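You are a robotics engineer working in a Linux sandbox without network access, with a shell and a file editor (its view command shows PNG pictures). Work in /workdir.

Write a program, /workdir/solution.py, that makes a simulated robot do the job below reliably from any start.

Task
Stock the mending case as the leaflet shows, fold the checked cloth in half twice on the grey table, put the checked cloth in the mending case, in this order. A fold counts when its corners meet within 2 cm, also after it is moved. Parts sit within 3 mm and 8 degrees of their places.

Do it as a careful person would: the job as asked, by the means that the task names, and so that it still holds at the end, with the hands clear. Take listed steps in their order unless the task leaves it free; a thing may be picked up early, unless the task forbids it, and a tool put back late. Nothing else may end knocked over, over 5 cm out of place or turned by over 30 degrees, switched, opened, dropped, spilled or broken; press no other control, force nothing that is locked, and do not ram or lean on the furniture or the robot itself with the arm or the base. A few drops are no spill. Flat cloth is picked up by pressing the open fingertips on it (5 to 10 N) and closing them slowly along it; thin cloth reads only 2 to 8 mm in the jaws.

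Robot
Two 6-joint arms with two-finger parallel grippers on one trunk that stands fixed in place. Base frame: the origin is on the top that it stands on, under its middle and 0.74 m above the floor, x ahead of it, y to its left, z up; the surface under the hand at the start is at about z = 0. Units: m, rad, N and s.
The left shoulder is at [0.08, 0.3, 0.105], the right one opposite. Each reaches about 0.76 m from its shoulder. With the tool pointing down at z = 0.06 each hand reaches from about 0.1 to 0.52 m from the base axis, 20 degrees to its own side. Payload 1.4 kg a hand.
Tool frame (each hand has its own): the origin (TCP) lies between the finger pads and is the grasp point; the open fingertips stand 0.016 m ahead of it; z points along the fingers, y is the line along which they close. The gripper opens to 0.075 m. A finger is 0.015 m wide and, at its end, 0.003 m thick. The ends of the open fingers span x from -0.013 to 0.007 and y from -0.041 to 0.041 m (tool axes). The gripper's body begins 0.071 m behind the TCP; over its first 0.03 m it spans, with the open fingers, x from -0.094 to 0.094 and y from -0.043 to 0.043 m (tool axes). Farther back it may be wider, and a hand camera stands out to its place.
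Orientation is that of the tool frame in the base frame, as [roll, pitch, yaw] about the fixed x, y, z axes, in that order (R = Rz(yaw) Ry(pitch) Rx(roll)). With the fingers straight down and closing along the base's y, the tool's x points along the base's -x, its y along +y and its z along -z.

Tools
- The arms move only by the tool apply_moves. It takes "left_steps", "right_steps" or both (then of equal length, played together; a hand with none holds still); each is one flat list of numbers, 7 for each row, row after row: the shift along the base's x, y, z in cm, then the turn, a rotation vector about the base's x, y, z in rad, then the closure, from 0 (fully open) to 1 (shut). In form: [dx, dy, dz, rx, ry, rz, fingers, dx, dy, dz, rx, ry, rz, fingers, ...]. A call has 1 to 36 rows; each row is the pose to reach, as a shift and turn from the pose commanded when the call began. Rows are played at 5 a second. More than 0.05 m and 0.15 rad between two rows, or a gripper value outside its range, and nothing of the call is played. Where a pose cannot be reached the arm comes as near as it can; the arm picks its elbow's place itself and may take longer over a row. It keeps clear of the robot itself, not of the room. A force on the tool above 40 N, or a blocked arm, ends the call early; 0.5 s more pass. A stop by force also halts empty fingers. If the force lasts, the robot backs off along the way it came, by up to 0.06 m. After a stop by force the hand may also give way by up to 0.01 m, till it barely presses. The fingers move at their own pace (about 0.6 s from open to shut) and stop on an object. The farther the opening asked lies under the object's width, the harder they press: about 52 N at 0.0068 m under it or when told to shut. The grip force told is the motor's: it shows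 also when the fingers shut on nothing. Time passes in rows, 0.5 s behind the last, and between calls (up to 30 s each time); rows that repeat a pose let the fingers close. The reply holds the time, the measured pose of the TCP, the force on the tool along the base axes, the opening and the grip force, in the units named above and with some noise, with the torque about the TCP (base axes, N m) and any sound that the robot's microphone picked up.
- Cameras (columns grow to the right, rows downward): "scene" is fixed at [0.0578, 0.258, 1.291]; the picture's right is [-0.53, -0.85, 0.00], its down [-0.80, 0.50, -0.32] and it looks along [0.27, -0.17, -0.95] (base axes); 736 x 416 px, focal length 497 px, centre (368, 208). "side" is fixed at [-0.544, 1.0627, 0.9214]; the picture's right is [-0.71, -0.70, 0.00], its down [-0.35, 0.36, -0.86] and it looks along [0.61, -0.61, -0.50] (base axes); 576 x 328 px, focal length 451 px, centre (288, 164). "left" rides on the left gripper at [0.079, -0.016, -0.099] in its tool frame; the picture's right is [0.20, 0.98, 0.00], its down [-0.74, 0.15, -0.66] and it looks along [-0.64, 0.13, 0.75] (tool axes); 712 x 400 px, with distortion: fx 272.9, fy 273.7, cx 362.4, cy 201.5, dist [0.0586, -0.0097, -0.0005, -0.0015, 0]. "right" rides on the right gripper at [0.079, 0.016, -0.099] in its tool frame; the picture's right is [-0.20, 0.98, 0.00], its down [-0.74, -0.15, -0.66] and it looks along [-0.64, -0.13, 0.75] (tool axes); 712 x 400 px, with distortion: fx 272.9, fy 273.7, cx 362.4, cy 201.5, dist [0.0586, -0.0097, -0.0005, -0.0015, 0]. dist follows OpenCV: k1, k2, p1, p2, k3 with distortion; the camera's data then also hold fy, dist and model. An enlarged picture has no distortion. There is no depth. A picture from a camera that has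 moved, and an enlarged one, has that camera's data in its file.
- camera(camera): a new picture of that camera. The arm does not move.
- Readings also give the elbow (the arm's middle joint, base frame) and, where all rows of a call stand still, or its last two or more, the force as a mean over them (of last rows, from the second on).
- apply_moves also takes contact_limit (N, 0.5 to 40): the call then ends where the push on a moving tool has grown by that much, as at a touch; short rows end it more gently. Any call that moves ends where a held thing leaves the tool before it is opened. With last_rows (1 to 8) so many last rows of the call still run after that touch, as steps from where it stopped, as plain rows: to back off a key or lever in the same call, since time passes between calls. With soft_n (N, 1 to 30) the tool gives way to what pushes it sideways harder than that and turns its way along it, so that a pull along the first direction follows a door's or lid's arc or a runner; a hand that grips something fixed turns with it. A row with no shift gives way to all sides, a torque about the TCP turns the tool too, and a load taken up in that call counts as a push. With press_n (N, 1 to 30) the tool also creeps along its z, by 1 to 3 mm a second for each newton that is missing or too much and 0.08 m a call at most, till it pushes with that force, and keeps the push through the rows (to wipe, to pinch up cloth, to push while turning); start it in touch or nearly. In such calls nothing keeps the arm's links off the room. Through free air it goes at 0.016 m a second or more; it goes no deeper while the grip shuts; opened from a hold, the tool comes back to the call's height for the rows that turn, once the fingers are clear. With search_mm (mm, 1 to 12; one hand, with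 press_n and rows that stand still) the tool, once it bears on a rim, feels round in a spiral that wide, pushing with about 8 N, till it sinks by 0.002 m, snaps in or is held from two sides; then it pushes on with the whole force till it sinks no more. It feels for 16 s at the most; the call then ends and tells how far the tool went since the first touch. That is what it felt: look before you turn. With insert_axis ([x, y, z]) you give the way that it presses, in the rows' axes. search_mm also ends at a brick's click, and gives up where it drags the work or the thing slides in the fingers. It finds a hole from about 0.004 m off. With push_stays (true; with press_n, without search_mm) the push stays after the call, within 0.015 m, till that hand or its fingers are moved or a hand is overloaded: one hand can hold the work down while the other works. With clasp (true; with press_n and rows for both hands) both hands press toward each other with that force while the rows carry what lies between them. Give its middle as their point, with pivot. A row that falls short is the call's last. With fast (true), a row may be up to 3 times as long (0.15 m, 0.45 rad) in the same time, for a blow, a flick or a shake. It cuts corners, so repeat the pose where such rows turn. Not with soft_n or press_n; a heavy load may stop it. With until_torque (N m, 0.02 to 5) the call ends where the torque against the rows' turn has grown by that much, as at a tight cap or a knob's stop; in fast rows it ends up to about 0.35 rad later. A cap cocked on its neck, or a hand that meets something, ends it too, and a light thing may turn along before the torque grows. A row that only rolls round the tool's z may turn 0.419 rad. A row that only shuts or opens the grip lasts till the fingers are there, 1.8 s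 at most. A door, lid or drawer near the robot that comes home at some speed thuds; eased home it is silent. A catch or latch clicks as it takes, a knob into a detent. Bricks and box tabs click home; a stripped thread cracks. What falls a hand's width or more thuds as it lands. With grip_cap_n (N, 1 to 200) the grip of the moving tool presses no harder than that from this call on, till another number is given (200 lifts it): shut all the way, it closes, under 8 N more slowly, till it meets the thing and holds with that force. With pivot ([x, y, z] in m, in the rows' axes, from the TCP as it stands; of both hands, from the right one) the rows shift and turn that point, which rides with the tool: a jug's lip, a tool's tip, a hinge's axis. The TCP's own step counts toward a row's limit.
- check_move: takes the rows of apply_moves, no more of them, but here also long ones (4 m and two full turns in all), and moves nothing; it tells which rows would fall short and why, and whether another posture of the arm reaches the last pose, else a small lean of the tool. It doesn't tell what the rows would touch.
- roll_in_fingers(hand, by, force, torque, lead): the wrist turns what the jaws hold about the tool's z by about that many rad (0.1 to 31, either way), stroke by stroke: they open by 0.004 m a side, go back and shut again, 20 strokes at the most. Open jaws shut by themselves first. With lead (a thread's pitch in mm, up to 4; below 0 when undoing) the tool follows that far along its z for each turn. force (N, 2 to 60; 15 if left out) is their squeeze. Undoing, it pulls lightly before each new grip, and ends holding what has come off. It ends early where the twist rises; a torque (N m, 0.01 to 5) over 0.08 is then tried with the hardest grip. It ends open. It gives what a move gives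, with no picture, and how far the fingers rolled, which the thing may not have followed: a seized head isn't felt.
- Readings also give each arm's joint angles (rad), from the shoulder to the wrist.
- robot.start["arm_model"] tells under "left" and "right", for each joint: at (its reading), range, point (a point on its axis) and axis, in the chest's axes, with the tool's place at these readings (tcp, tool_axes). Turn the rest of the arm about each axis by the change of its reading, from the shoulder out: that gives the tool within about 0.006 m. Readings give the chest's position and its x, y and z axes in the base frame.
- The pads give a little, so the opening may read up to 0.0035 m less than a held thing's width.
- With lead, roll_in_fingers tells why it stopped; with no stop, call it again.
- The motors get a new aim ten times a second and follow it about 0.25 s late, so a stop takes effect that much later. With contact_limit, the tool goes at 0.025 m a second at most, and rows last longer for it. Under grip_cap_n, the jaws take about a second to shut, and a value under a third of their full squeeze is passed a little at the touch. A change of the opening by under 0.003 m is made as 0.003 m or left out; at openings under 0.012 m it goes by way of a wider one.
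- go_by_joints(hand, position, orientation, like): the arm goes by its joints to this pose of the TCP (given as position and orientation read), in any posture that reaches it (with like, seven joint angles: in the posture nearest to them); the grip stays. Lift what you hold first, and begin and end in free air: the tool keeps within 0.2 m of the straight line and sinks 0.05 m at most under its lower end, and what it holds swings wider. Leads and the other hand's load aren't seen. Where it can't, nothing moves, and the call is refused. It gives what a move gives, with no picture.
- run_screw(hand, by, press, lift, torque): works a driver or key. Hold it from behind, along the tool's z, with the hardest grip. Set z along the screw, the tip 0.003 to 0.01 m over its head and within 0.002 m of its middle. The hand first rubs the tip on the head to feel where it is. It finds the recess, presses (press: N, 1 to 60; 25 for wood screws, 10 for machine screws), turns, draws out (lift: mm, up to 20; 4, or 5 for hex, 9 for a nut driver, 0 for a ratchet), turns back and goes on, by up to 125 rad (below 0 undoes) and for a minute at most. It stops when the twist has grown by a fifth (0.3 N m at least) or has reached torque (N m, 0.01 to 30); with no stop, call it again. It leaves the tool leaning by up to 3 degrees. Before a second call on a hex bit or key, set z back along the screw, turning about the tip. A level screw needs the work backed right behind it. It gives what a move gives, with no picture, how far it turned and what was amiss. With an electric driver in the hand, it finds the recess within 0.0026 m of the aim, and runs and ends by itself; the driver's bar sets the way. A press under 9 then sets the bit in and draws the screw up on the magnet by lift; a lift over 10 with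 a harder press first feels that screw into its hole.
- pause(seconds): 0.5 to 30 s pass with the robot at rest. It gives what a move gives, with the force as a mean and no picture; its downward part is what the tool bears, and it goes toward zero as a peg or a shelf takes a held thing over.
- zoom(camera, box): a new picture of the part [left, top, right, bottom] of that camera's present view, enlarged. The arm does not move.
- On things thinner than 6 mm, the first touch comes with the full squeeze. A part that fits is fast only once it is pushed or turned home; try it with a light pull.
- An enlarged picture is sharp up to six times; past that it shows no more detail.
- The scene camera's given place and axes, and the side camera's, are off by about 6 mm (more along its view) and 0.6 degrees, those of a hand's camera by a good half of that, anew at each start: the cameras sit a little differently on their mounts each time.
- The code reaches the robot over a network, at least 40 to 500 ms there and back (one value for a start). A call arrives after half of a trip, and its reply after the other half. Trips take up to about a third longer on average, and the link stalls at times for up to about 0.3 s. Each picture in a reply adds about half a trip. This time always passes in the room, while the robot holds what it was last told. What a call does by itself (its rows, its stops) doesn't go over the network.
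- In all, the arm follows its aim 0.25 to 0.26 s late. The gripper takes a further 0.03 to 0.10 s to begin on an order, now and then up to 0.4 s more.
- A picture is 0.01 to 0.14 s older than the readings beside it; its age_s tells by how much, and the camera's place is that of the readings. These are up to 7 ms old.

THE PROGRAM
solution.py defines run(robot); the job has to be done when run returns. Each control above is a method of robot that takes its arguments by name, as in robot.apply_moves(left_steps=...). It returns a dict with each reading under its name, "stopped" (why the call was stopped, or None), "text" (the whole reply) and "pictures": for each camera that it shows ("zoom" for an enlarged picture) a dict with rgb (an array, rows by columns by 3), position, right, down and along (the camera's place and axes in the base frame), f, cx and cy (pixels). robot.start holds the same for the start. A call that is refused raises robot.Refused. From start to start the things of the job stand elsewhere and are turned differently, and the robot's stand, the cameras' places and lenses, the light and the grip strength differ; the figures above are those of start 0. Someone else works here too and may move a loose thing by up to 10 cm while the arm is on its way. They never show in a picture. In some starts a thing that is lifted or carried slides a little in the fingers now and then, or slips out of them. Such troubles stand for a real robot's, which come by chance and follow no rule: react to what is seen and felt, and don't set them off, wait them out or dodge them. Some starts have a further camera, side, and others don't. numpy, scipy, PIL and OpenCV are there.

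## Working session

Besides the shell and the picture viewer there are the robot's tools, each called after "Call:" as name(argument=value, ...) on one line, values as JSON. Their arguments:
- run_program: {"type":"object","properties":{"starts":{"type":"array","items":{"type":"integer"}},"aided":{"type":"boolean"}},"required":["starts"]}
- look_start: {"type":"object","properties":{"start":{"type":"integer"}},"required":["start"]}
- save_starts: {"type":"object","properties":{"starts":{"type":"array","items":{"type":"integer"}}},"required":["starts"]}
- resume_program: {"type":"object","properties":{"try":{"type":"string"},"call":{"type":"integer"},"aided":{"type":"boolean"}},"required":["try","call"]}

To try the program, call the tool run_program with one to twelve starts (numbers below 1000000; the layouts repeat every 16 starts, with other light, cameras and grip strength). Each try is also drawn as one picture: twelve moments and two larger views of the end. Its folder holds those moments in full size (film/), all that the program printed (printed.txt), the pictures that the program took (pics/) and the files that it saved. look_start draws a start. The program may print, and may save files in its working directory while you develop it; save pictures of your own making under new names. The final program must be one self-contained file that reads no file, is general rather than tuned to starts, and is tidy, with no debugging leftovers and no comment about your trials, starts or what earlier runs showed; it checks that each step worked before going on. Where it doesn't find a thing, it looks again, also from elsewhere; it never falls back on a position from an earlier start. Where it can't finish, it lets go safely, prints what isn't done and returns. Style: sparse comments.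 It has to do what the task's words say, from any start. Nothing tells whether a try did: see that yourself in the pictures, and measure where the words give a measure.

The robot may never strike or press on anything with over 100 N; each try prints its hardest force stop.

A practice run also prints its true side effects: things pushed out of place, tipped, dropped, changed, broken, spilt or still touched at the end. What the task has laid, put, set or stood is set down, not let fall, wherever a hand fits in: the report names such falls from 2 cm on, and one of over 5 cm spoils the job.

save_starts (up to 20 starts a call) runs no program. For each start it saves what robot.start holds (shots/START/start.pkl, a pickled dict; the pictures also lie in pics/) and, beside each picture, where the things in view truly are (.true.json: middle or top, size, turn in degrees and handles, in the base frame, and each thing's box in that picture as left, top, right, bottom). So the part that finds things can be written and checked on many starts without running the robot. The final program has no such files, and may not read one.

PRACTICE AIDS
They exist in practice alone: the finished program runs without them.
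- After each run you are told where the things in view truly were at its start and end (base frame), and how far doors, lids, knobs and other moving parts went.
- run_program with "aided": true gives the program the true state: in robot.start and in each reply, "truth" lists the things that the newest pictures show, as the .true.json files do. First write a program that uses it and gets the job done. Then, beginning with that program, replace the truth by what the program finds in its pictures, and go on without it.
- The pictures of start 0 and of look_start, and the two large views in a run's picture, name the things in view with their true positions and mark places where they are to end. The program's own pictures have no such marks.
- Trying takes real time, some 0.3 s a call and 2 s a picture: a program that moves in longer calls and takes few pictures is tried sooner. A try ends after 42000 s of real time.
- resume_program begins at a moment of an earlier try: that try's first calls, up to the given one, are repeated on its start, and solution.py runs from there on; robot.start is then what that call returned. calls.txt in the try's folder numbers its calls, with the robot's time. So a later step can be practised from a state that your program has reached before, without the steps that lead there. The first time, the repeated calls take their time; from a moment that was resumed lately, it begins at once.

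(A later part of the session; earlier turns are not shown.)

```bash
cd /workdir && for s in 17 27 18 20 16; do echo == $s; ./lg 136_start$s "cloth|corner|GAP|aim|held [lr]|NOTE" | sed -n '/NOTE width/,$p' | cut -d' ' -f3- | cut -c1-150; done; cat wv.py
```

```text
== 17
NOTE width 150.6
GAP 2.4 2.4
corner r see_corners 1:5,1,1 2:5,-1,2
held r0:10,-2,-3 r3:7,-1,-11 gaps 2.4 2.4
aim [-24.5 -13.6 0. ]
cloth sheet [310. 68.] 0.04 [177. 169.] 0.89 | @230,-14 3:2,-6,-5 2:35,-9,-5 1:36,-4,-6 | max 36 0.039 0.27
cloth sheet [383. -7.] 1.56 [175. 171.] 0.88 | @291,64 3:-6,-1,-4 2:-9,-35,-5 1:-5,-35,-6 | max 36 0.038 0.27
cloth shut | @293,61 3:-6,0,-5 2:-9,-33,-6 1:-4,-34,-7 | max 34 0.038 0.25
GAP 2.0
cloth lifted | @297,58 3:-6,0,-5 2:-8,-33,-6 1:-3,-34,-7 | max 34 0.051 0.25
cloth laid | @372,-195 3:0,0,-10 2:-14,-25,-20 1:-11,-27,-21 | max 35 0.049 0.24
GAP 2.0
cloth sheet [437. -287.] 1.34 [173. 166.] 0.88 | @372,-195 3:0,0,-10 2:-14,-25,-20 1:-11,-27,-21 | max 35 0.049 0.25
NOTE overhang 26.0
cloth sheet [410. -289.] 1.52 [177. 170.] 0.87 | @324,-208 3:-1,1,-2 2:-6,-29,-6 1:-3,-30,-7 | max 31 0.045 0.27
NOTE overhang -14.3
== 27
NOTE width 158.4
GAP 3.9 2.0
corner r see_corners 1:5,5,1 2:7,3,2
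held r0:9,-3,6 r3:2,-1,-9 gaps 3.8 2.0
aim [-33. -5. 0.]
cloth sheet [323. 21.] 0.09 [174. 170.] 0.91 | @244,-68 3:-13,5,-3 2:6,-1,-7 1:4,4,-7 | max 20 0.024 0.26
cloth sheet [382. -103.] 0.00 [169. 171.] 0.92 | @295,-30 3:6,13,-4 2:-2,-6,-8 1:3,-4,-8 | max 21 0.024 0.27
cloth shut | @299,-34 3:6,13,-3 2:-2,-6,-8 1:3,-4,-8 | max 21 0.022 0.25
GAP 3.4
cloth lifted | @301,-36 3:6,13,-3 2:-2,-6,-8 1:3,-4,-8 | max 21 0.047 0.25
cloth laid | @352,-308 3:10,9,-2 2:-4,-6,-8 1:-2,-6,-9 | max 21 0.035 0.24
GAP 3.4
cloth sheet [422. -396.] 1.38 [170. 168.] 0.90 | @352,-308 3:11,8,-2 2:-3,-7,-8 1:-1,-7,-9 | max 21 0.038 0.26
NOTE overhang 12.7
cloth sheet [402. -390.] 1.55 [170. 166.] 0.92 | @318,-314 3:9,10,-2 2:-1,-7,-8 1:1,-6,-9 | max 20 0.036 0.25
NOTE overhang -19.9
== 18
NOTE width 158.7
GAP 3.1 2.9
corner r see_corners 1:7,1,1 2:3,3,3
held r0:8,-2,-1 r3:4,-2,-12 gaps 3.1 2.9
aim [-26.2 -7.2 0. ]
cloth sheet [315. 11.] 1.53 [178. 172.] 0.90 | @232,-58 3:-13,11,-1 2:-2,9,-4 1:3,10,-5 | max 17 0.023 0.27
cloth sheet [376. -113.] 0.01 [174. 178.] 0.91 | @294,-26 3:10,14,-2 2:8,3,-5 1:9,-2,-6 | max 17 0.024 0.27
cloth shut | @296,-30 3:9,14,-1 2:8,3,-5 1:9,-2,-6 | max 16 0.022 0.26
GAP 3.1
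cloth lifted | @299,-32 3:9,17,0 2:5,6,-6 1:6,1,-7 | max 19 0.044 0.26
cloth laid | @356,-296 3:14,12,2 2:7,4,-5 1:5,-2,-6 | max 18 0.04 0.25
GAP 2.9
cloth sheet [420. -399.] 1.38 [179. 169.] 0.91 | @356,-296 3:15,12,2 2:7,4,-5 1:5,-2,-6 | max 19 0.039 0.26
NOTE overhang 12.4
cloth sheet [409. -395.] 1.56 [177. 172.] 0.92 | @329,-304 3:14,16,1 2:8,6,-5 1:7,0,-6 | max 21 0.034 0.27
NOTE overhang -11.1
== 20
NOTE width 151.5
GAP 7.9 3.5
corner r see_corners 1:6,3,1 2:-2,10,2
held r0:24,1,9 r3:18,0,-10 gaps 3.9 3.4
aim [-27.6 -8.1 0. ]
cloth sheet [323. 21.] 0.02 [168. 173.] 0.94 | @242,-63 3:3,2,-4 2:0,9,-8 1:8,4,-9 | max 12 0.026 0.27
cloth sheet [374. -106.] 0.03 [176. 170.] 0.93 | @286,-30 3:3,-3,-5 2:9,1,-9 1:4,-8,-10 | max 13 0.025 0.27
cloth shut | @287,-32 3:3,-2,-5 2:9,2,-9 1:4,-7,-10 | max 12 0.021 0.25
GAP 3.9
cloth lifted | @289,-34 3:3,-3,-5 2:9,1,-9 1:4,-8,-10 | max 13 0.045 0.26
cloth laid | @352,-303 3:5,-4,-5 2:14,-4,-10 1:4,-4,-10 | max 17 0.033 0.24
GAP 3.9
cloth sheet [421. -396.] 1.41 [165. 172.] 0.93 | @352,-304 3:5,-3,-5 2:14,-2,-10 1:4,-2,-10 | max 17 0.033 0.26
NOTE overhang 9.4
cloth sheet [399. -391.] 1.53 [164. 174.] 0.95 | @319,-308 3:7,-2,-5 2:16,0,-10 1:6,-1,-10 | max 18 0.033 0.26
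NOTE overhang -21.3
== 16
NOTE width 157.4
GAP 3.0 3.4
corner r see_corners 1:5,5,1 2:-3,11,2
held r0:20,-5,2 r3:8,-3,-12 gaps 3.0 3.4
aim [-13.7 -23.9 0. ]
cloth sheet [340. 150.] 0.06 [176. 174.] 0.92 | @269,69 3:1,1,-3 2:-4,7,-11 1:3,3,-12 | max 13 0.028 0.27
cloth sheet [430. 136.] 0.08 [173. 173.] 0.94 | @344,211 3:1,0,-4 2:6,4,-13 1:3,-3,-13 | max 14 0.028 0.27
cloth shut | @348,206 3:1,2,-3 2:6,6,-13 1:3,-1,-13 | max 15 0.02 0.27
GAP 2.7
cloth lifted | @352,208 3:1,1,-3 2:6,6,-13 1:2,-1,-13 | max 15 0.049 0.25
cloth laid | @396,-45 3:4,2,-3 2:11,4,-13 1:7,-1,-13 | max 17 0.035 0.26
GAP 2.3
cloth sheet [458. -143.] 1.36 [173. 170.] 0.93 | @396,-45 3:4,3,-3 2:11,5,-13 1:7,0,-13 | max 17 0.039 0.27
NOTE overhang 6.3
cloth sheet [444. -145.] 0.00 [171. 171.] 0.94 | @364,-62 3:5,3,-2 2:11,7,-12 1:8,2,-13 | max 17 0.039 0.27
NOTE overhang -23.2
"""wv.py RUNGLOB cols width expr [crop]: montage of views with true cloth corners; expr over who, cam, k, n"""
from devlib import *
ims=[]
for d in sorted(glob.glob(f'/workdir/runs/{sys.argv[1]}'),key=lambda d:int(d.split('start')[1])):
    cnt={}; tcase=truecase(int(d.split('start')[1]))
    for m in runviews(d.split('/')[-1]):
        who=[w for w in m['who'] if not w.startswith('<')][-1]; cam=m['camera']; k=cnt[who]=cnt.get(who,-1)+1; n=m['n']
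        if eval(sys.argv[4]):
            im=cv2.imread(m['file']); h,w=im.shape[:2]
            for c in m['truth']:
                if 'own_corners' in c and m['case'] is not None:
                    for uv,col in zip(load(m).project(apply(m['case']@inverse(tcase),c['own_corners'])),((0,0,255),(0,255,0),(0,255,255),(255,0,255))): dots(im,uv,col,3)
            if sys.argv[5:] and cam!='scene': im=im[:int(h*.7),int(w*.15):int(w*.85)].copy()
            cv2.putText(im,f"{d.split('start')[1]} {n} {who}",(3,20),0,.7,(0,255,255),2); ims.append(im)
mont(ims,'v/a.png',int(sys.argv[2]),int(sys.argv[3])); print(len(ims))
```

```bash
cd /workdir && python3 wv.py "136_start*" 4 420 "who=='leave' and cam=='right' and k>=2" c
```

```text
10
```

View /workdir/v/a.png

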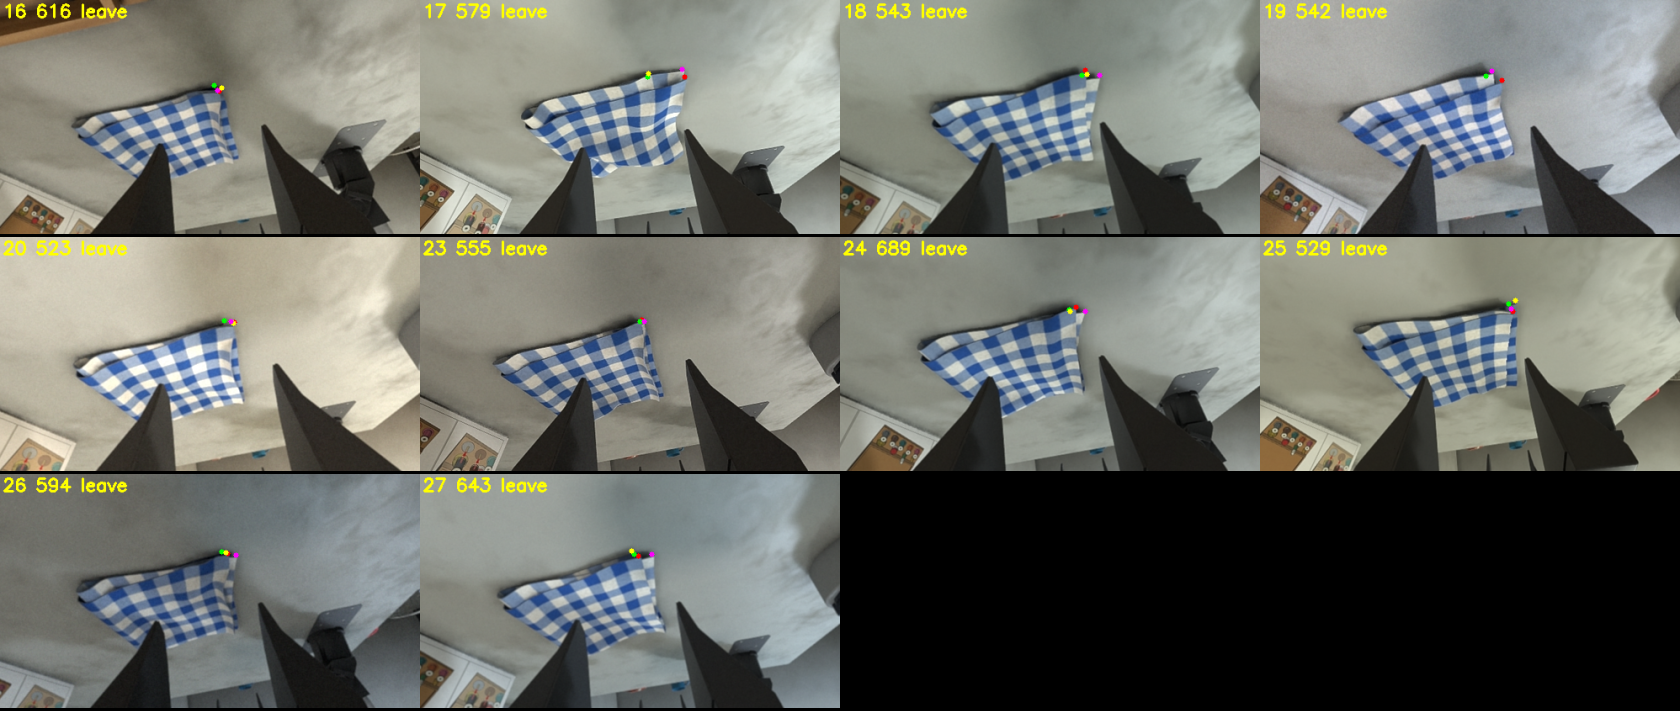

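```bash
cd /workdir && python3 wv.py "136_start17" 4 450 "n>=556 and n<590" 
```

```text
9
```

View /workdir/v/a.png

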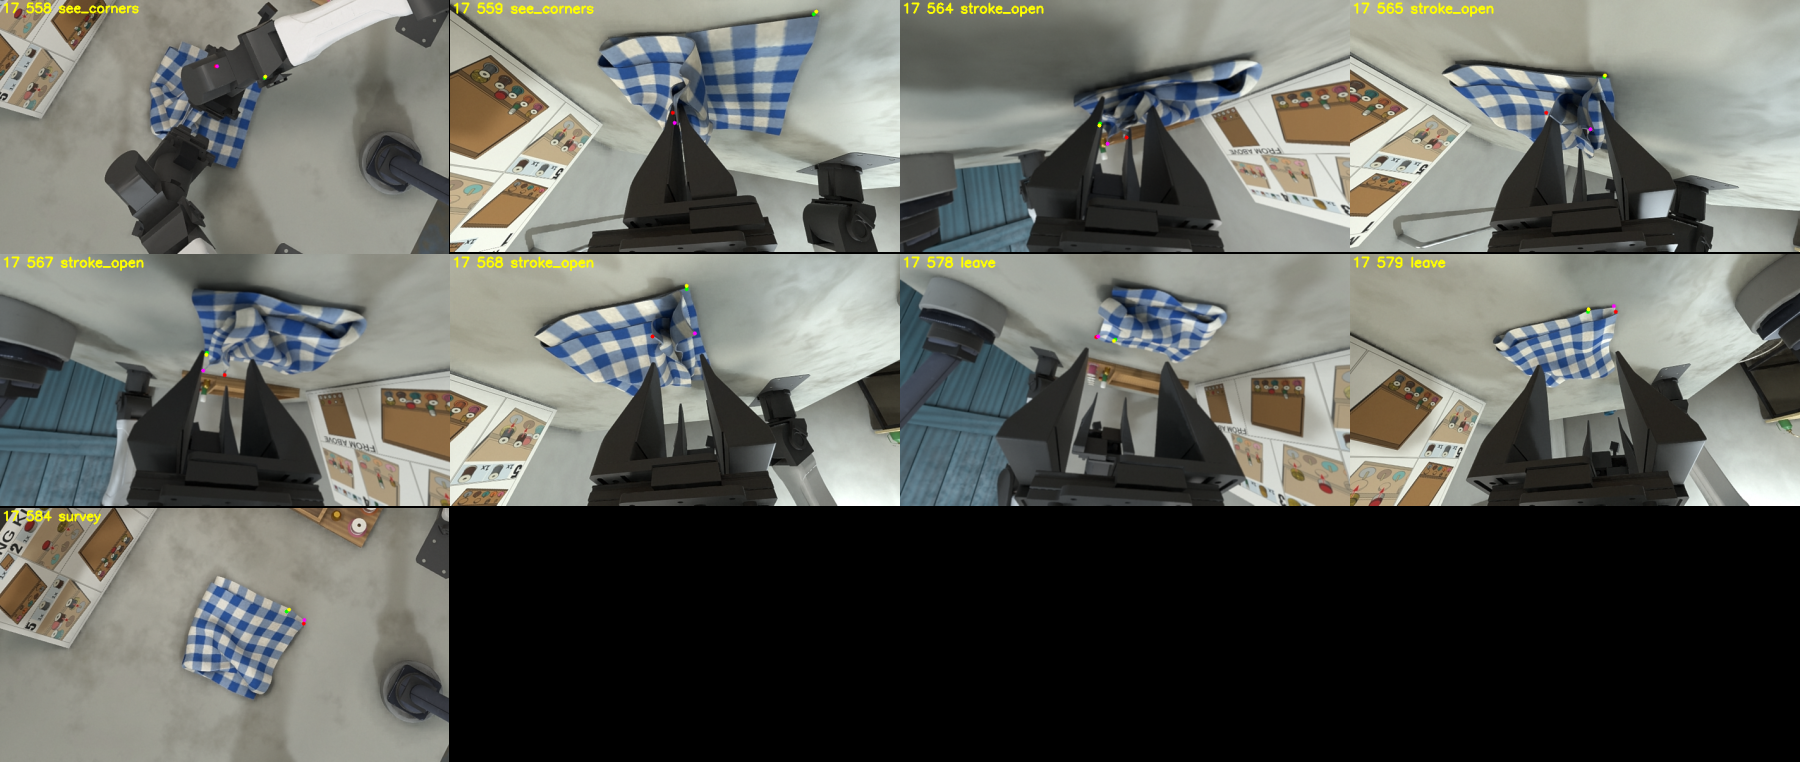

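```bash
cd /workdir && python3 wv.py "136_start*" 5 380 "who=='stroke_open' and k in (2,3)" c; ./lg 136_start17 | sed -n '/STATE ready2/,/STATE fold2/p' | cut -c1-160; grep -A12 "STATE ready2" runs/136_start17/log.txt | head -1;  ./lg 136_start17 "cloth" | head -5
```

```text
20
537 760s STATE ready2
548 777s corner l see_corners
549 777s corner r see_corners 0:3,-2,1 3:-9,-3,3
549 777s NOTE width 150.6
554 792s GAP 2.4 2.4
559 801s corner r see_corners 1:5,1,1 2:5,-1,2
559 801s held r0:10,-2,-3 r3:7,-1,-11 gaps 2.4 2.4
559 801s aim [-24.5 -13.6 0. ]
584 844s cloth sheet [310. 68.] 0.04 [177. 169.] 0.89 | @230,-14 3:2,-6,-5 2:35,-9,-5 1:36,-4,-6 | max 36 0.039 0.27
584 844s STATE fold2
537 760s  STATE ready2
459 619s cloth sheet [343. 76.] 0.23 [345. 340.] 0.92 | 124,201,2 210,-121,1 533,-41,1 446,281,1 | max 0 0.002 1.0
474 645s cloth sheet [308. 79.] 0.02 [343. 337.] 0.93 | 120,245,2 136,-87,1 466,-79,1 452,254,1 | max 0 0.003 1.0
521 730s cloth sheet [364. 116.] 1.55 [344. 172.] 0.91 | 03:0,-12 z1,3 12:0,-4 z1,3 | max 12 0.015 0.53
537 760s cloth sheet [287. 47.] 0.05 [342. 173.] 0.91 | 03:-12,-1 z1,3 12:-5,-1 z1,3 | max 12 0.015 0.53
584 844s cloth sheet [310. 68.] 0.04 [177. 169.] 0.89 | @230,-14 3:2,-6,-5 2:35,-9,-5 1:36,-4,-6 | max 36 0.039 0.27
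```

View /workdir/v/a.png

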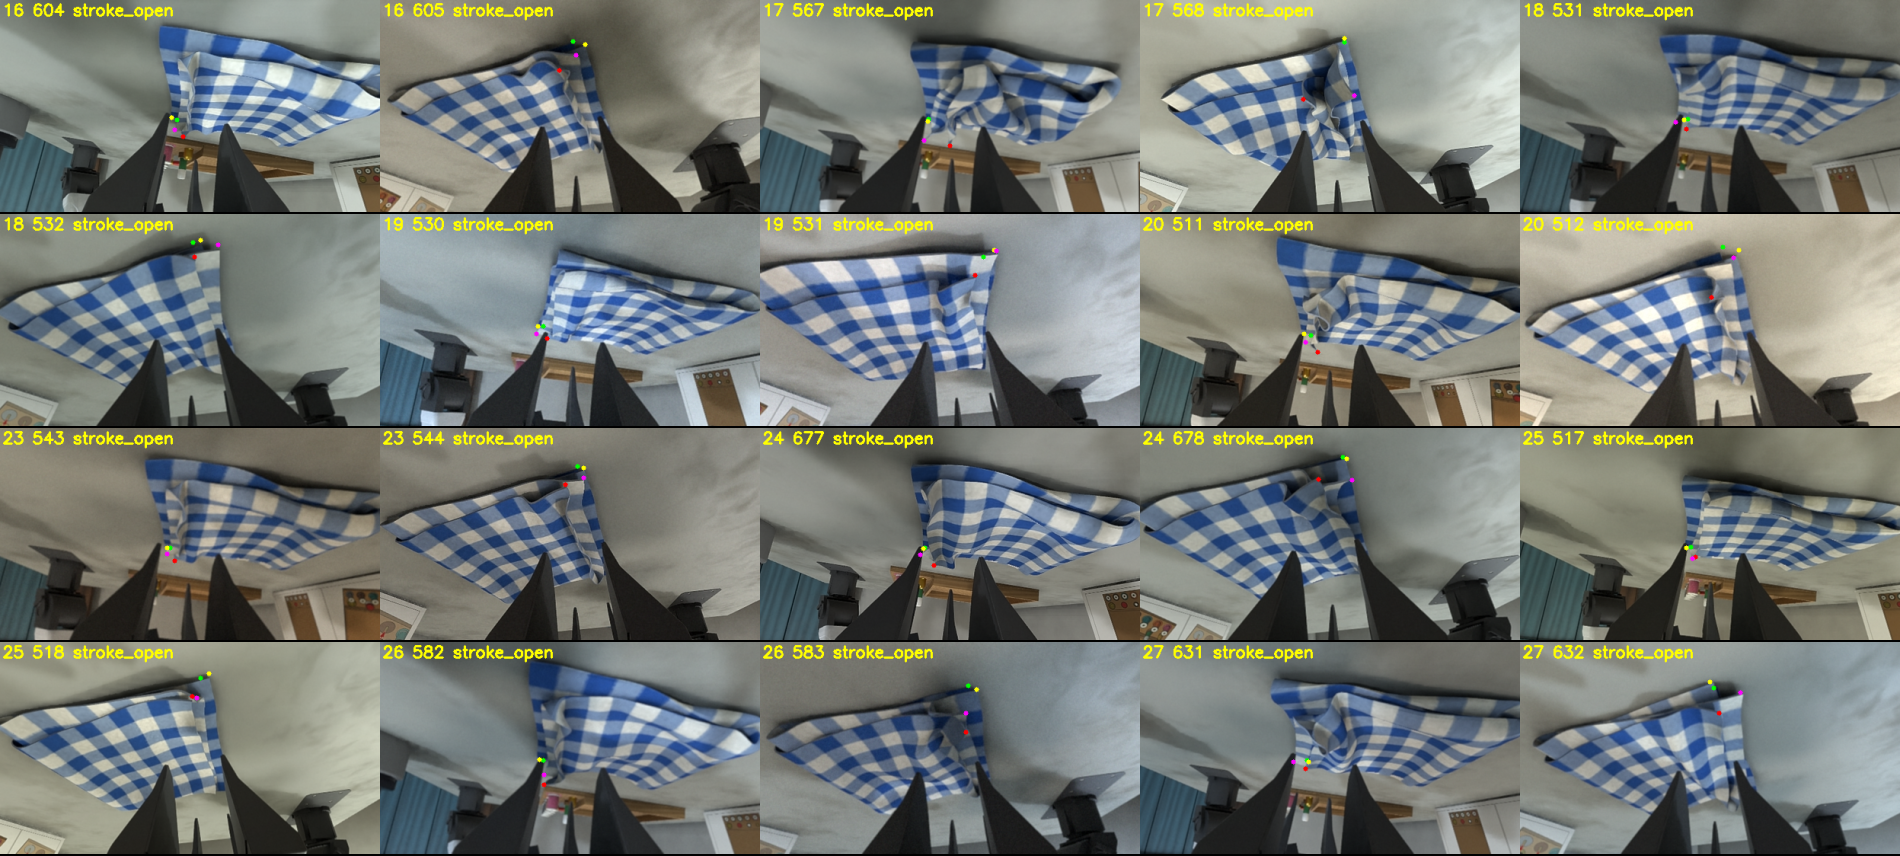

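```bash
cd /workdir && cat > f2.py <<'EOF'
"""f2.py REGEX: offsets before fold 2 and after, relative to the mean of the bottom pair"""
import sys,os,re,numpy as np
A=[]
for r in sorted(os.listdir('runs')):
    if not re.match(sys.argv[1],r): continue
    pre=gap=held=''; 
    L=open(f'runs/{r}/log.txt').read().split('\n'); done=False; last=''
    for l in L:
        if ' cloth sheet' in l and '03:' in l and not done: pre=re.search(r'\| (.*) \| max',l)[1]; pre=re.sub(r' z\S+','',pre)
        if ' GAP' in l and not done: gap='/'.join(l.split()[3:])
        if re.search(r' held r\d',l) and not done: held=' '.join(l.split()[3:5])
        if ' cloth sheet' in l and '@' in l:
            last=re.search(r'max (\d+)',l)[1]
            if not done:
                done=True; v={int(a):np.array(eval(b),float) for a,b in re.findall(r' (\d):(\S+)',l)}; v[0]=np.zeros(3); b=(v[1]+v[2])/2; first=last; top=l.split()[-2]; size=re.findall(r'\[[^]]*\]',l)[1]
    if done:
        o=[np.round(v[i]-b).astype(int) for i in (0,3,2)]; A.append(np.r_[tuple(o)]) if int(first)<26 else 0
        print(r.replace('_start','/'),pre,'|',gap,held,'|',*[f'{i}:'+','.join(map(str,x)) for i,x in zip((0,3,2),o)],size.replace('.',''),top[2:],'M',first,last)
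print('mean',np.mean(A,0).round(1),'\nstd',np.std(A,0).round(1))
EOF
python3 f2.py "13[56]"; cat rb.py; cat x/c13.py
```

```text
135/0 03:-13,0 12:-5,5 | 8.4/3.1 r0:0,-0,6 r3:-2,-1,-8 | 0:10,27,6 3:-16,8,6 2:-2,-1,0 [172 169] 025 M 32 31
135/13 03:-11,-3 12:-4,-3 | 2.8/1.8 r0:9,-2,5 r3:16,-1,-12 | 0:2,0,8 3:-2,-2,8 2:-2,-2,0 [177 175] 023 M 9 13
135/2 03:-14,1 12:-6,4 | 2.8/3.4 r0:22,-11,4 r3:20,1,-11 | 0:-2,-5,9 3:0,-5,8 2:-6,1,0 [170 172] 03 M 12 12
135/45 03:-14,3 12:-7,7 | 3.4/2.7 r0:4,-2,4 r3:3,-1,-3 | 0:-10,-1,2 3:-14,2,0 2:-4,3,0 [174 170] 028 M 18 16
135/6 03:-14,-3 12:-6,2 | 3.0/3.2 r0:19,-3,3 r3:17,-5,-8 | 0:-3,-2,8 3:4,-6,8 2:-5,0,0 [179 190] 025 M 13 15
135/9 03:-9,-2 12:-3,-3 | 3.2/2.6 r0:10,0,-3 r3:4,1,-11 | 0:-5,-2,8 3:-15,-6,6 2:-1,-2,0 [174 177] 036 M 18 18
136/16 03:-13,2 12:-6,6 | 3.0/3.4 r0:20,-5,2 r3:8,-3,-12 | 0:0,-5,12 3:2,-4,8 2:-4,2,0 [176 174] 028 M 13 17
136/17 03:-12,-1 12:-5,-1 | 2.4/2.4 r0:10,-2,-3 r3:7,-1,-11 | 0:-36,6,6 3:-34,0,0 2:0,-2,0 [177 169] 039 M 36 31
136/18 03:-12,3 12:-4,2 | 3.1/2.9 r0:8,-2,-1 r3:4,-2,-12 | 0:0,-10,4 3:-14,2,4 2:-2,0,0 [178 172] 023 M 17 21
136/19 03:-12,0 12:-3,-3 | 2.3/2.9 r0:11,-1,-3 r3:5,0,-11 | 0:-11,6,6 3:-2,-9,8 2:-3,-3,0 [170 179] 019 M 17 14
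136/20 03:-16,5 12:-9,7 | 7.9/3.5 r0:24,1,9 r3:18,0,-10 | 0:-4,-6,8 3:-1,-4,4 2:-4,2,0 [168 173] 026 M 12 18
136/23 03:-14,2 12:-6,7 | 3.1/3.4 r0:17,-1,1 r3:6,-1,-10 | 0:1,-8,6 3:-2,-2,2 2:-2,0,0 [175 174] 026 M 10 12
136/24 03:-14,4 12:-7,7 | 4.5/2.5 r0:15,-2,-1 r3:-1,-2,-11 | 0:-6,-7,5 3:-14,2,3 2:0,0,1 [170 175] 028 M 15 14
136/25 03:-12,-2 12:-3,-2 | 2.2/2.9 r0:9,-1,4 r3:18,-5,-6 | 0:1,2,10 3:3,-2,10 2:-3,-2,0 [176 173] 021 M 11 18
136/26 03:-13,6 12:-4,5 | 3.4/3.2 r0:1,-2,5 r3:-6,-1,-4 | 0:-3,-2,5 3:-11,4,4 2:-2,2,0 [172 175] 023 M 14 14
136/27 03:-13,3 12:-5,5 | 3.9/2.0 r0:9,-3,6 r3:2,-1,-9 | 0:-5,-2,7 3:-18,4,4 2:1,-2,0 [174 170] 024 M 20 20
mean [-3.2 -3.   7.  -6.  -1.9  5.5 -2.6 -0.1  0.1] 
std [3.8 4.1 2.5 7.5 3.9 2.8 1.8 1.8 0.3]
"""rb.py GLOB TAG main.py...: build with all matching states embedded; resume() picks by arm position"""
import sys,glob,subprocess,base64,zlib,re
fs=sorted(sum([glob.glob(f'runs/{g}/state_{sys.argv[2]}.pkl') for g in sys.argv[1].split(',')],[]))
open('x/_st.py','w').write('import base64,zlib\nSTATES=[zlib.decompress(base64.b64decode(s)) for s in '+repr([base64.b64encode(zlib.compress(open(f,'rb').read())) for f in fs])+']\n')
for f in fs:
    d=f.rsplit('/',1)[0]; tag=f.split('state_')[1][:-4]; log=open(d+'/log.txt').read()
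    off=int(open(d+'/calls.txt').read().strip().split('\n')[-1].split()[0])-int(re.findall(r'^(\d+) \d+s',log,re.M)[-1])
    print(f"{d[5:]}:{tag}:{int(re.findall(r'(\d+) \d+s +STATE '+tag+chr(10),log)[-1])+off}",end=' ',flush=True)
subprocess.run(['python3','build.py','x/_st.py']+sys.argv[3:])

def run(robot):
  try:
    f,rig=resume(robot); T.update(now=1,room=1,look=1)
    fold=SecondFold(rig,f.sheet); fold.within_reach(.75); f.sheet=fold.make(f.beside); f.survey(); save_state(f,rig,'fold2')
  except Exception as e: dev('CRASH',repr(e),[(x.name,x.lineno) for x in traceback.extract_tb(e.__traceback__)])
```

```bash
cd /workdir && grep -B9 -A3 -m1 "TROUBLE thimble" runs/136_start22/log.txt | tr -s ' ' | cut -c1-330; ./lg 136_start22 "grasp [0-9]" | sed -n 3,9p; echo; ./lg 136_start27 | sed -n '/STATE thim/,/STATE need/p' | grep -E "noted|inspected|TROUBLE|grasp [0-9]|LOST" | cut -c1-170 | head -30;  ./lg 136_start27 "noted" | head -12; for s in 16 17 18 19 20 21 22 23; do python3 - <<EOF
from devlib import *
f=state('136_start$s','stocked'); r=f.rig; off=r.room.case@inverse(truecase($s))
print($s,*[(place(a.root)-place(ROOTS[a.side])).round(4)[:2]*1000 for a in r.arms],'true',*[(apply(off,place(ROOTS[a.side]))-place(ROOTS[a.side])).round(4)[:2]*1000 for a in r.arms])
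EOF
done
```

```text
182 260s inspected thimble[ 123.3 -248.2 0. ][0. 0. 1.]0.46 [thimble[ 121.3 -247.2 0. ][0. 0. 1.]0.62]
182 260s grasp 12.7 [ 0.558 -0.2775 0.9473 -0.4616 -0.0616 0.2528] lean 0.2 0.016
183 264s move r 4 [ 162.4 -256.8 105.8] F [0.1, 0.9, -0.7] gap 0.0328 0.0
185 269s move r 22 [ 135.4 -242.7 78.2] F [1.1, 1.0, -0.2] gap 0.0328 0.0
186 269s view 66 right pick
187 269s view 67 right sight
187 269s sighted thimble[ 121.3 -247.2 0. ][0. 0. 1.]0.62 thimble[ 123.3 -248.7 0. ][0. 0. 1.]0.57 thimble[ 123.8 -248.7 -4.4][-0. 0. 1.]0.69
188 271s move r 2 [ 133.9 -245.3 71. ] F [0.5, 1.1, 0.9] gap 0.0328 0.0
189 272s move r 15 [ 132.3 -246.3 59.1] F [-0.2, -0.5, 1.6] gap 0.0328 0.1 right hand out of reach, approached as far as the arm can: row 2 (row 2: the arm would meet the robot's body; short by 0.006 m and 0.0 rad)
189 272s TROUBLE thimble the right arm fell short
191 275s move r 4 [ 132.2 -246.5 59.3] F [0.3, 0.1, -0.9] gap 0.0448 0.1
192 277s move r 7 [ 141.2 -242.4 110.7] F [-0.9, 0.6, -1.4] gap 0.0448 0.1
192 277s grasp 14.0 [ 0.4815 -0.2756 0.9655 -0.484 -0.071 0.3075] lean 0.2 0.016
148 215s grasp 12.8 [-0.4343 0.227 0.4115 -0.7111 0.0508 0.4594] lean 0.1 0.028
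182 260s grasp 12.7 [0.558 -0.2775 0.9473 -0.4616 -0.0616 0.2528] lean 0.2 0.016
192 277s grasp 14.0 [0.4815 -0.2756 0.9655 -0.484 -0.071 0.3075] lean 0.2 0.016
204 293s grasp 12.7 [0.5211 -0.2628 0.9551 -0.4839 -0.0616 0.2554] lean 0.2 0.016
214 305s grasp 12.6 [0.5217 -0.2639 0.9581 -0.4858 -0.0614 0.2547] lean 0.2 0.028
224 318s grasp 14.5 [0.4823 -0.0216 0.8672 -0.4387 -0.0945 0.2008] lean 0.4 0.028
269 378s grasp 4.1 [0.0148 0.7564 -0.4607 -0.3776 -0.0017 -0.0002] lean 0.1 0.028

174 273s inspected thimble[110. -482. 0.][0. 0. 1.]0.44 [thimble[103. -482. 0.][0. 0. 1.]0.23]
195 314s noted thimble[110. -482. 0.][0. 0. 1.]0.43
199 321s inspected thimble[110. -482. 0.][0. 0. 1.]0.43 [thimble[106. -481. 0.][0. 0. 1.]0.45]
208 340s noted thimble[109. -482. 0.][0. 0. 1.]0.46
212 345s inspected thimble[109. -482. 0.][0. 0. 1.]0.46 [thimble[107. -481. 0.][0. 0. 1.]0.44]
212 345s TROUBLE thimble it was not found
236 401s noted thimble[110. -482. 0.][0. 0. 1.]0.44
241 411s inspected thimble[110. -482. 0.][0. 0. 1.]0.44 [thimble[106. -481. 0.][0. 0. 1.]0.59]
241 411s grasp 6.0 [-1.4008 -0.1769 0.8 -0.7187 0.0275 0.178 ] lean 0.1 0.028
86 137s noted grey[47. -565. 0.][0. 0. 1.]0.81
86 137s noted teal[254. -575. 0.][0. 0. 1.]0.68
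86 137s noted brown[58. -439. 0.][0. 0. 1.]0.67
86 137s noted grey[110. -575. 0.][0. 0. 1.]0.52
86 137s noted pin pot[348. -657. 0.][0. 0. 1.]0.52
86 137s noted thimble[110. -482. 0.][0. 0. 1.]0.44
87 137s noted tape measure[415. -600. 0.][0. 0. 1.]0.86
87 137s noted pink[535. -615. 0.][0. 0. 1.]0.60
87 137s noted needle tube[327. -595. 0.][0. 0. 1.]0.43
195 314s noted thimble[110. -482. 0.][0. 0. 1.]0.43
208 340s noted thimble[109. -482. 0.][0. 0. 1.]0.46
236 401s noted thimble[110. -482. 0.][0. 0. 1.]0.44Traceback (most recent call last):
  File "<stdin>", line 2, in <module>
TypeError: state() takes 1 positional argument but 2 were given
Traceback (most recent call last):
  File "<stdin>", line 2, in <module>
TypeError: state() takes 1 positional argument but 2 were given
Traceback (most recent call last):
  File "<stdin>", line 2, in <module>
TypeError: state() takes 1 positional argument but 2 were given
Traceback (most recent call last):
  File "<stdin>", line 2, in <module>
TypeError: state() takes 1 positional argument but 2 were given
Traceback (most recent call last):
  File "<stdin>", line 2, in <module>
TypeError: state() takes 1 positional argument but 2 were given
Traceback (most recent call last):
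  File "<stdin>", line 2, in <module>
TypeError: state() takes 1 positional argument but 2 were given
Traceback (most recent call last):
  File "<stdin>", line 2, in <module>
TypeError: state() takes 1 positional argument but 2 were given
Traceback (most recent call last):
  File "<stdin>", line 2, in <module>
TypeError: state() takes 1 positional argument but 2 were given
```

```bash
cd /workdir && cat devlib.py; cat > t.py <<'EOF'
from devlib import *
for s in range(16,28):
    f=state(f'runs/136_start{s}/state_stocked.pkl'); r=f.rig; off=r.room.case@inverse(truecase(s))
    print(s,*[(place(a.root)-place(ROOTS[a.side])).round(3)[:2]*1000 for a in r.arms],'true',*[(apply(off,place(ROOTS[a.side]))-place(ROOTS[a.side])).round(3)[:2]*1000 for a in r.arms])
EOF
python3 t.py; grep -h "inspected" runs/136*/log.txt | sed -E 's/.*inspected ([a-z ]+)\[.*\]([0-9.]+) \[(([a-z ]+)\[[^]]*\]\[[^]]*\]([0-9.]+))?.*/\1 \2 -> \4 \5/' | sort | awk '{printf "%s; ", $0}'
```

```text
import glob,pickle,json,sys,time
from mont import mont
def dev(*a,level=1,**k):
    if level<=VERB: print(*[np.round(x,4) if isinstance(x,(np.ndarray,float,np.floating)) else x for x in a])
VERB=1
for f in sorted(glob.glob('/workdir/src/[0-9]*.py')): exec(compile(open(f).read(),f,'exec'))
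np.set_printoptions(precision=4,suppress=True,linewidth=200)
def picframe(p): return pose(p['position'],Rotation.from_matrix(np.array([p['right'],p['down'],p['along']]).T).as_matrix())
def shot(i,name='scene'):
    p=pickle.load(open(f'/workdir/shots/{i}/start.pkl','rb'))['pictures'][name]; rgb=p['rgb']
    if 'dist' in p:
        K=np.array([[p['f'],0,p['cx']-.5],[0,p['fy'],p['cy']-.5],[0,0,1]]); K2=K.copy(); K2[1,1]=p['f']; rgb=cv2.undistort(rgb,K,p['dist'],None,K2)
    return View(rgb,p['f'],(p['cx'],p['cy']),picframe(p),tint(grey_of(rgb))-TABLE_TINT)
def truth(i):
    T={}
    for j in range(i%16,36,16):
      for f in glob.glob(f'/workdir/shots/{j}/pics/*.true.json'):
        for t in json.load(open(f))['things']: T[(t['name'],tuple(t.get('centre',t.get('top'))))]=t
    return list(T.values())
def bgr(v): return np.ascontiguousarray(v.rgb[...,::-1].astype(np.uint8))
def dots(im,uv,col=(0,255,0),r=0):
    for u,v in uv.reshape(-1,2):
        if 0<=u<im.shape[1]-1 and 0<=v<im.shape[0]-1: cv2.circle(im,(int(round(u)),int(round(v))),r,col,-1)
    return im
def truecase(i):
    tr=[t for t in truth(i) if t['name']=='mending case' and 'top' in t][0]['top']; return pose([tr[0]-.18,tr[1],0])
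def trueparts(i):
    T=[t for t in json.load(open(f'/workdir/v/parts.json'))[str(i%16)].items()]
    return {k:np.array(v+[0.]) for k,v in T}
def fingers_in_camera(gap,mount=CAMERA):
    return [apply(inverse(mount),[[x,s*(gap/2+t),z] for x,z in FINGER for t in (0,finger_thickness(z))]) for s in (1,-1)]
def picview(f,cast=None,gap=.075):
    p=json.load(open(f[:-4]+'.json')); rgb=cv2.imread(f)[...,::-1]
    if 'dist' in p:
        K=np.array([[p['f'],0,p['cx']-.5],[0,p['fy'],p['cy']-.5],[0,0,1]]); K2=K.copy(); K2[1,1]=p['f']; rgb=cv2.undistort(rgb,K,np.array(p['dist']),None,K2)
    return View(rgb,p['f'],(p['cx'],p['cy']),picframe(p),tint(grey_of(rgb))-TABLE_TINT if cast is None else cast,fingers_in_camera(gap) if gap is not None else ())

def runviews(run):
    """views of a run: list of dicts with .view loaded lazily"""
    d=glob.glob(f'/workdir/runs/{run}')[0]; out=[]
    with open(d+'/views.pkl','rb') as f:
        while True:
            try: out.append(pickle.load(f))
            except EOFError: break
    fs=sorted(glob.glob(d+'/pics/*_zoom.png'),key=lambda f:int(f.split('/')[-1].split('_')[0]))
    if len(fs)!=len(out): print('pictures',len(fs),'views',len(out))
    for m,f in zip(out[::-1],fs[::-1]): m['file']=f
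    return out
def load(m): return View(cv2.imread(m['file'])[...,::-1],m['focal'],m['centre'],m['frame'],m['cast'],m['screens'])
def state(f):
    import io
    class U(pickle.Unpickler):
        def persistent_load(self, name): return globals()[name]
    return U(open('/workdir/runs/'+f,'rb')).load()
brown 0.60 -> brown 0.73; brown 0.61 -> brown 0.61; brown 0.61 -> brown 0.89; brown 0.61 -> orange 0.70; brown 0.65 -> orange 0.58; brown 0.65 -> orange 0.77; brown 0.67 -> brown 0.76; brown 0.67 -> orange 0.61; brown 0.69 -> brown 0.75; brown 0.69 -> brown 0.80; brown 0.69 -> brown 0.86; brown 0.70 -> orange 0.69; brown 0.70 -> orange 0.80; brown 0.72 -> brown 0.86; brown 0.74 -> brown 0.88; brown 0.77 -> brown 0.84; brown 0.79 -> brown 0.63; brown 0.80 -> orange 0.75; brown 0.81 -> brown 0.61; brown 0.81 -> orange 0.73; brown 0.83 -> brown 0.82; brown 0.86 -> brown 0.83; brown 0.87 -> orange 0.74; grey 0.49 -> brown 0.76; grey 0.50 -> grey 0.74; grey 0.52 -> grey 0.45; grey 0.60 -> grey 0.66; grey 0.62 -> grey 0.89; grey 0.64 -> brown 0.65; grey 0.67 -> grey 0.85; grey 0.73 -> grey 0.83; grey 0.73 -> grey 0.89; grey 0.75 -> grey 0.89; grey 0.76 -> grey 0.81; grey 0.78 -> grey 0.85; grey 0.80 -> grey 0.80; grey 0.80 -> grey 0.85; grey 0.81 -> grey 0.62; needle tube 0.43 -> needle tube 0.75; needle tube 0.47 -> needle tube 0.77; needle tube 0.51 -> needle tube 0.79; needle tube 0.55 -> needle tube 0.79; needle tube 0.55 -> needle tube 0.82; needle tube 0.56 -> needle tube 0.81; needle tube 0.56 -> needle tube 0.85; needle tube 0.59 -> needle tube 0.84; needle tube 0.59 -> needle tube 0.84; needle tube 0.65 -> needle tube 0.81; needle tube 0.74 -> needle tube 0.46; needle tube 0.74 -> needle tube 0.67; needle tube 0.79 -> needle tube 0.87; orange 0.47 -> orange 0.81; orange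 0.66 -> orange 0.66; orange 0.66 -> orange 0.75; pin pot 0.42 -> pin pot 0.81; pin pot 0.52 -> pin pot 0.79; pin pot 0.56 -> pin pot 0.72; pin pot 0.60 -> pin pot 0.79; pin pot 0.65 -> pin pot 0.78; pin pot 0.66 -> pin pot 0.85; pin pot 0.72 -> pin pot 0.81; pin pot 0.73 -> pin pot 0.76; pin pot 0.73 -> pin pot 0.82; pin pot 0.73 -> pin pot 0.86; pin pot 0.75 -> pin pot 0.81; pin pot 0.81 -> pin pot 0.82; pin pot 0.85 -> pin pot 0.83; pink 0.53 -> pink 0.85; pink 0.59 -> pink 0.85; pink 0.59 -> pink 0.88; pink 0.60 -> pink 0.89; pink 0.62 -> pink 0.83; pink 0.68 -> pink 0.87; pink 0.68 -> pink 0.89; pink 0.68 -> pink 0.89; pink 0.71 -> pink 0.88; pink 0.72 -> pink 0.68; pink 0.77 -> pink 0.82; pink 0.85 -> pink 0.89; tape measure 0.84 -> tape measure 0.92; tape measure 0.85 -> tape measure 0.93; tape measure 0.85 -> tape measure 0.93; tape measure 0.85 -> tape measure 0.94; tape measure 0.86 -> tape measure 0.74; tape measure 0.86 -> tape measure 0.91; tape measure 0.87 -> tape measure 0.90; tape measure 0.87 -> tape measure 0.90; tape measure 0.87 -> tape measure 0.90; tape measure 0.87 -> tape measure 0.93; tape measure 0.88 -> tape measure 0.94; tape measure 0.90 -> tape measure 0.94; teal 0.54 -> teal 0.91; teal 0.62 -> teal 0.85; teal 0.66 -> teal 0.83; teal 0.67 -> teal 0.89; teal 0.68 -> teal 0.84; teal 0.68 -> teal 0.85; teal 0.72 -> teal 0.86; teal 0.72 -> teal 0.87; teal 0.73 -> teal 0.86; teal 0.74 -> teal 0.90; teal 0.79 -> teal 0.88; teal 0.86 -> teal 0.87; teal 0.88 -> teal 0.84; thimble 0.43 -> thimble 0.45; thimble 0.44 -> thimble 0.23; thimble 0.44 -> thimble 0.59; thimble 0.46 -> thimble 0.44; thimble 0.46 -> thimble 0.62; thimble 0.46 -> thimble 0.73; thimble 0.46 -> thimble 0.75; thimble 0.48 -> thimble 0.80; thimble 0.49 -> thimble 0.77; thimble 0.50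 -> thimble 0.38; thimble 0.51 -> thimble 0.77; thimble 0.51 -> thimble 0.79; thimble 0.53 -> thimble 0.81; thimble 0.53 -> thimble 0.84; thimble 0.61 -> thimble 0.75; thimble 0.61 -> thimble 0.81; thimble 0.65 -> thimble 0.79; Traceback (most recent call last):
  File "/workdir/t.py", line 3, in <module>
    f=state(f'runs/136_start{s}/state_stocked.pkl'); r=f.rig; off=r.room.case@inverse(truecase(s))
  File "/workdir/devlib.py", line 54, in state
    return U(open('/workdir/runs/'+f,'rb')).load()
             ~~~~^^^^^^^^^^^^^^^^^^^^^^^^^
FileNotFoundError: [Errno 2] No such file or directory: '/workdir/runs/runs/136_start16/state_stocked.pkl'
```

```bash
cd /workdir && sed -i "s#f'runs/136#f'136#" t.py && python3 t.py; cat > t.py <<'EOF'
from devlib import *
VERB=0
ims=[];rows=[]
for s in range(16,28):
    tp=trueparts(s)
    for m in runviews(f'136_start{s}'):
        if m['who'][-1]!='inspect': continue
        v=load(m); off=m['case']@inverse(truecase(s))
        name,p=min(((k,apply(off,p)) for k,p in tp.items()),key=lambda kp:norm(v.project(kp[1]+.015*Z)-v.size/2))
        if norm(v.project(p+.015*Z)-v.size/2)>120: continue
        spots=flat(p)+grid(span(.009,.003),span(.009,.003),[0]); r=v.reduced(2500/np.median(v.scale(spots)))
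        ms={n:max(find_standing(r,n,spots,5),key=lambda p:p.merit,default=None) for n in (THREADS if name in THREADS else [name])}
        good=ms[name].merit if ms[name] else 0; other=max([(x.merit,n) for n,x in ms.items() if x and n!=name],default=(0,''))
        if name in THREADS:
            b=max([x for x in ms.values() if x],key=lambda x:x.merit); pts=b.shape.lay_out(b.shape.patch[b.shape.patch[:,6]==0],b.foot[None],Z[None],r.eye)[0][0]; c=np.median(lookup(r.soft,r.project(pts)),0)
            rows.append((name,*(tint(c)-r.cast).round(2),round(c.mean()/r.level,2)))
        if good<.62 or good-other[0]<.2:
            im=cv2.imread(m['file']); cv2.putText(im,f'{s} {name} {good:.2f} {other[1]} {other[0]:.2f}',(3,30),0,1,(0,255,255),2); ims.append(im)
for n in THREADS:
    a=np.array([r[1:] for r in rows if r[0]==n]); print(n,len(a),a.min(0),a.mean(0).round(2),a.max(0))
mont(ims,'v/a.png',5,360)
EOF
python3 t.py
```

```text
16 [-2.  2.] [-9. -5.] true [-2. -4.] [-1. -4.]
17 [13.  1.] [5. 3.] true [13.  1.] [9. 1.]
18 [-14.  -6.] [-10.  -7.] true [ 1. -6.] [ 3. -6.]
19 [-10.  -8.] [ 13. -11.] true [-6. -9.] [ 0. -9.]
20 [15. -2.] [-11.  -0.] true [ 5. -0.] [ 5. -0.]
21 [-18.  -8.] [-22.  -8.] true [-14.  -8.] [-26.  -8.]
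22 [-11.  -4.] [ -0. -10.] true [-10.  -5.] [-6. -5.]
23 [-15.   7.] [-2. 12.] true [-6.  4.] [-7.  4.]
24 [ -5. -15.] [ 15. -15.] true [ -1. -12.] [ -1. -12.]
25 [5. 8.] [-10.   7.] true [-7.  6.] [1. 6.]
26 [  3. -25.] [ 21. -26.] true [ 10. -24.] [ 11. -24.]
27 [13.  5.] [10.  4.] true [9. 5.] [5. 5.]
pink 12 [0.46 0.07 0.46] [0.54 0.15 0.62] [0.64 0.25 0.74]
orange 15 [ 0.45 -0.65  0.31] [ 0.53 -0.46  0.54] [ 0.6  -0.32  0.71]
teal 12 [-0.64 -0.06  0.34] [-0.53 -0.02  0.5 ] [-0.34  0.02  0.65]
brown 14 [ 0.08 -0.27  0.29] [ 0.19 -0.13  0.4 ] [ 0.31 -0.05  0.53]
grey 12 [-0.11 -0.07  0.35] [-0.05  0.    0.58] [-0.02  0.06  0.71]
```

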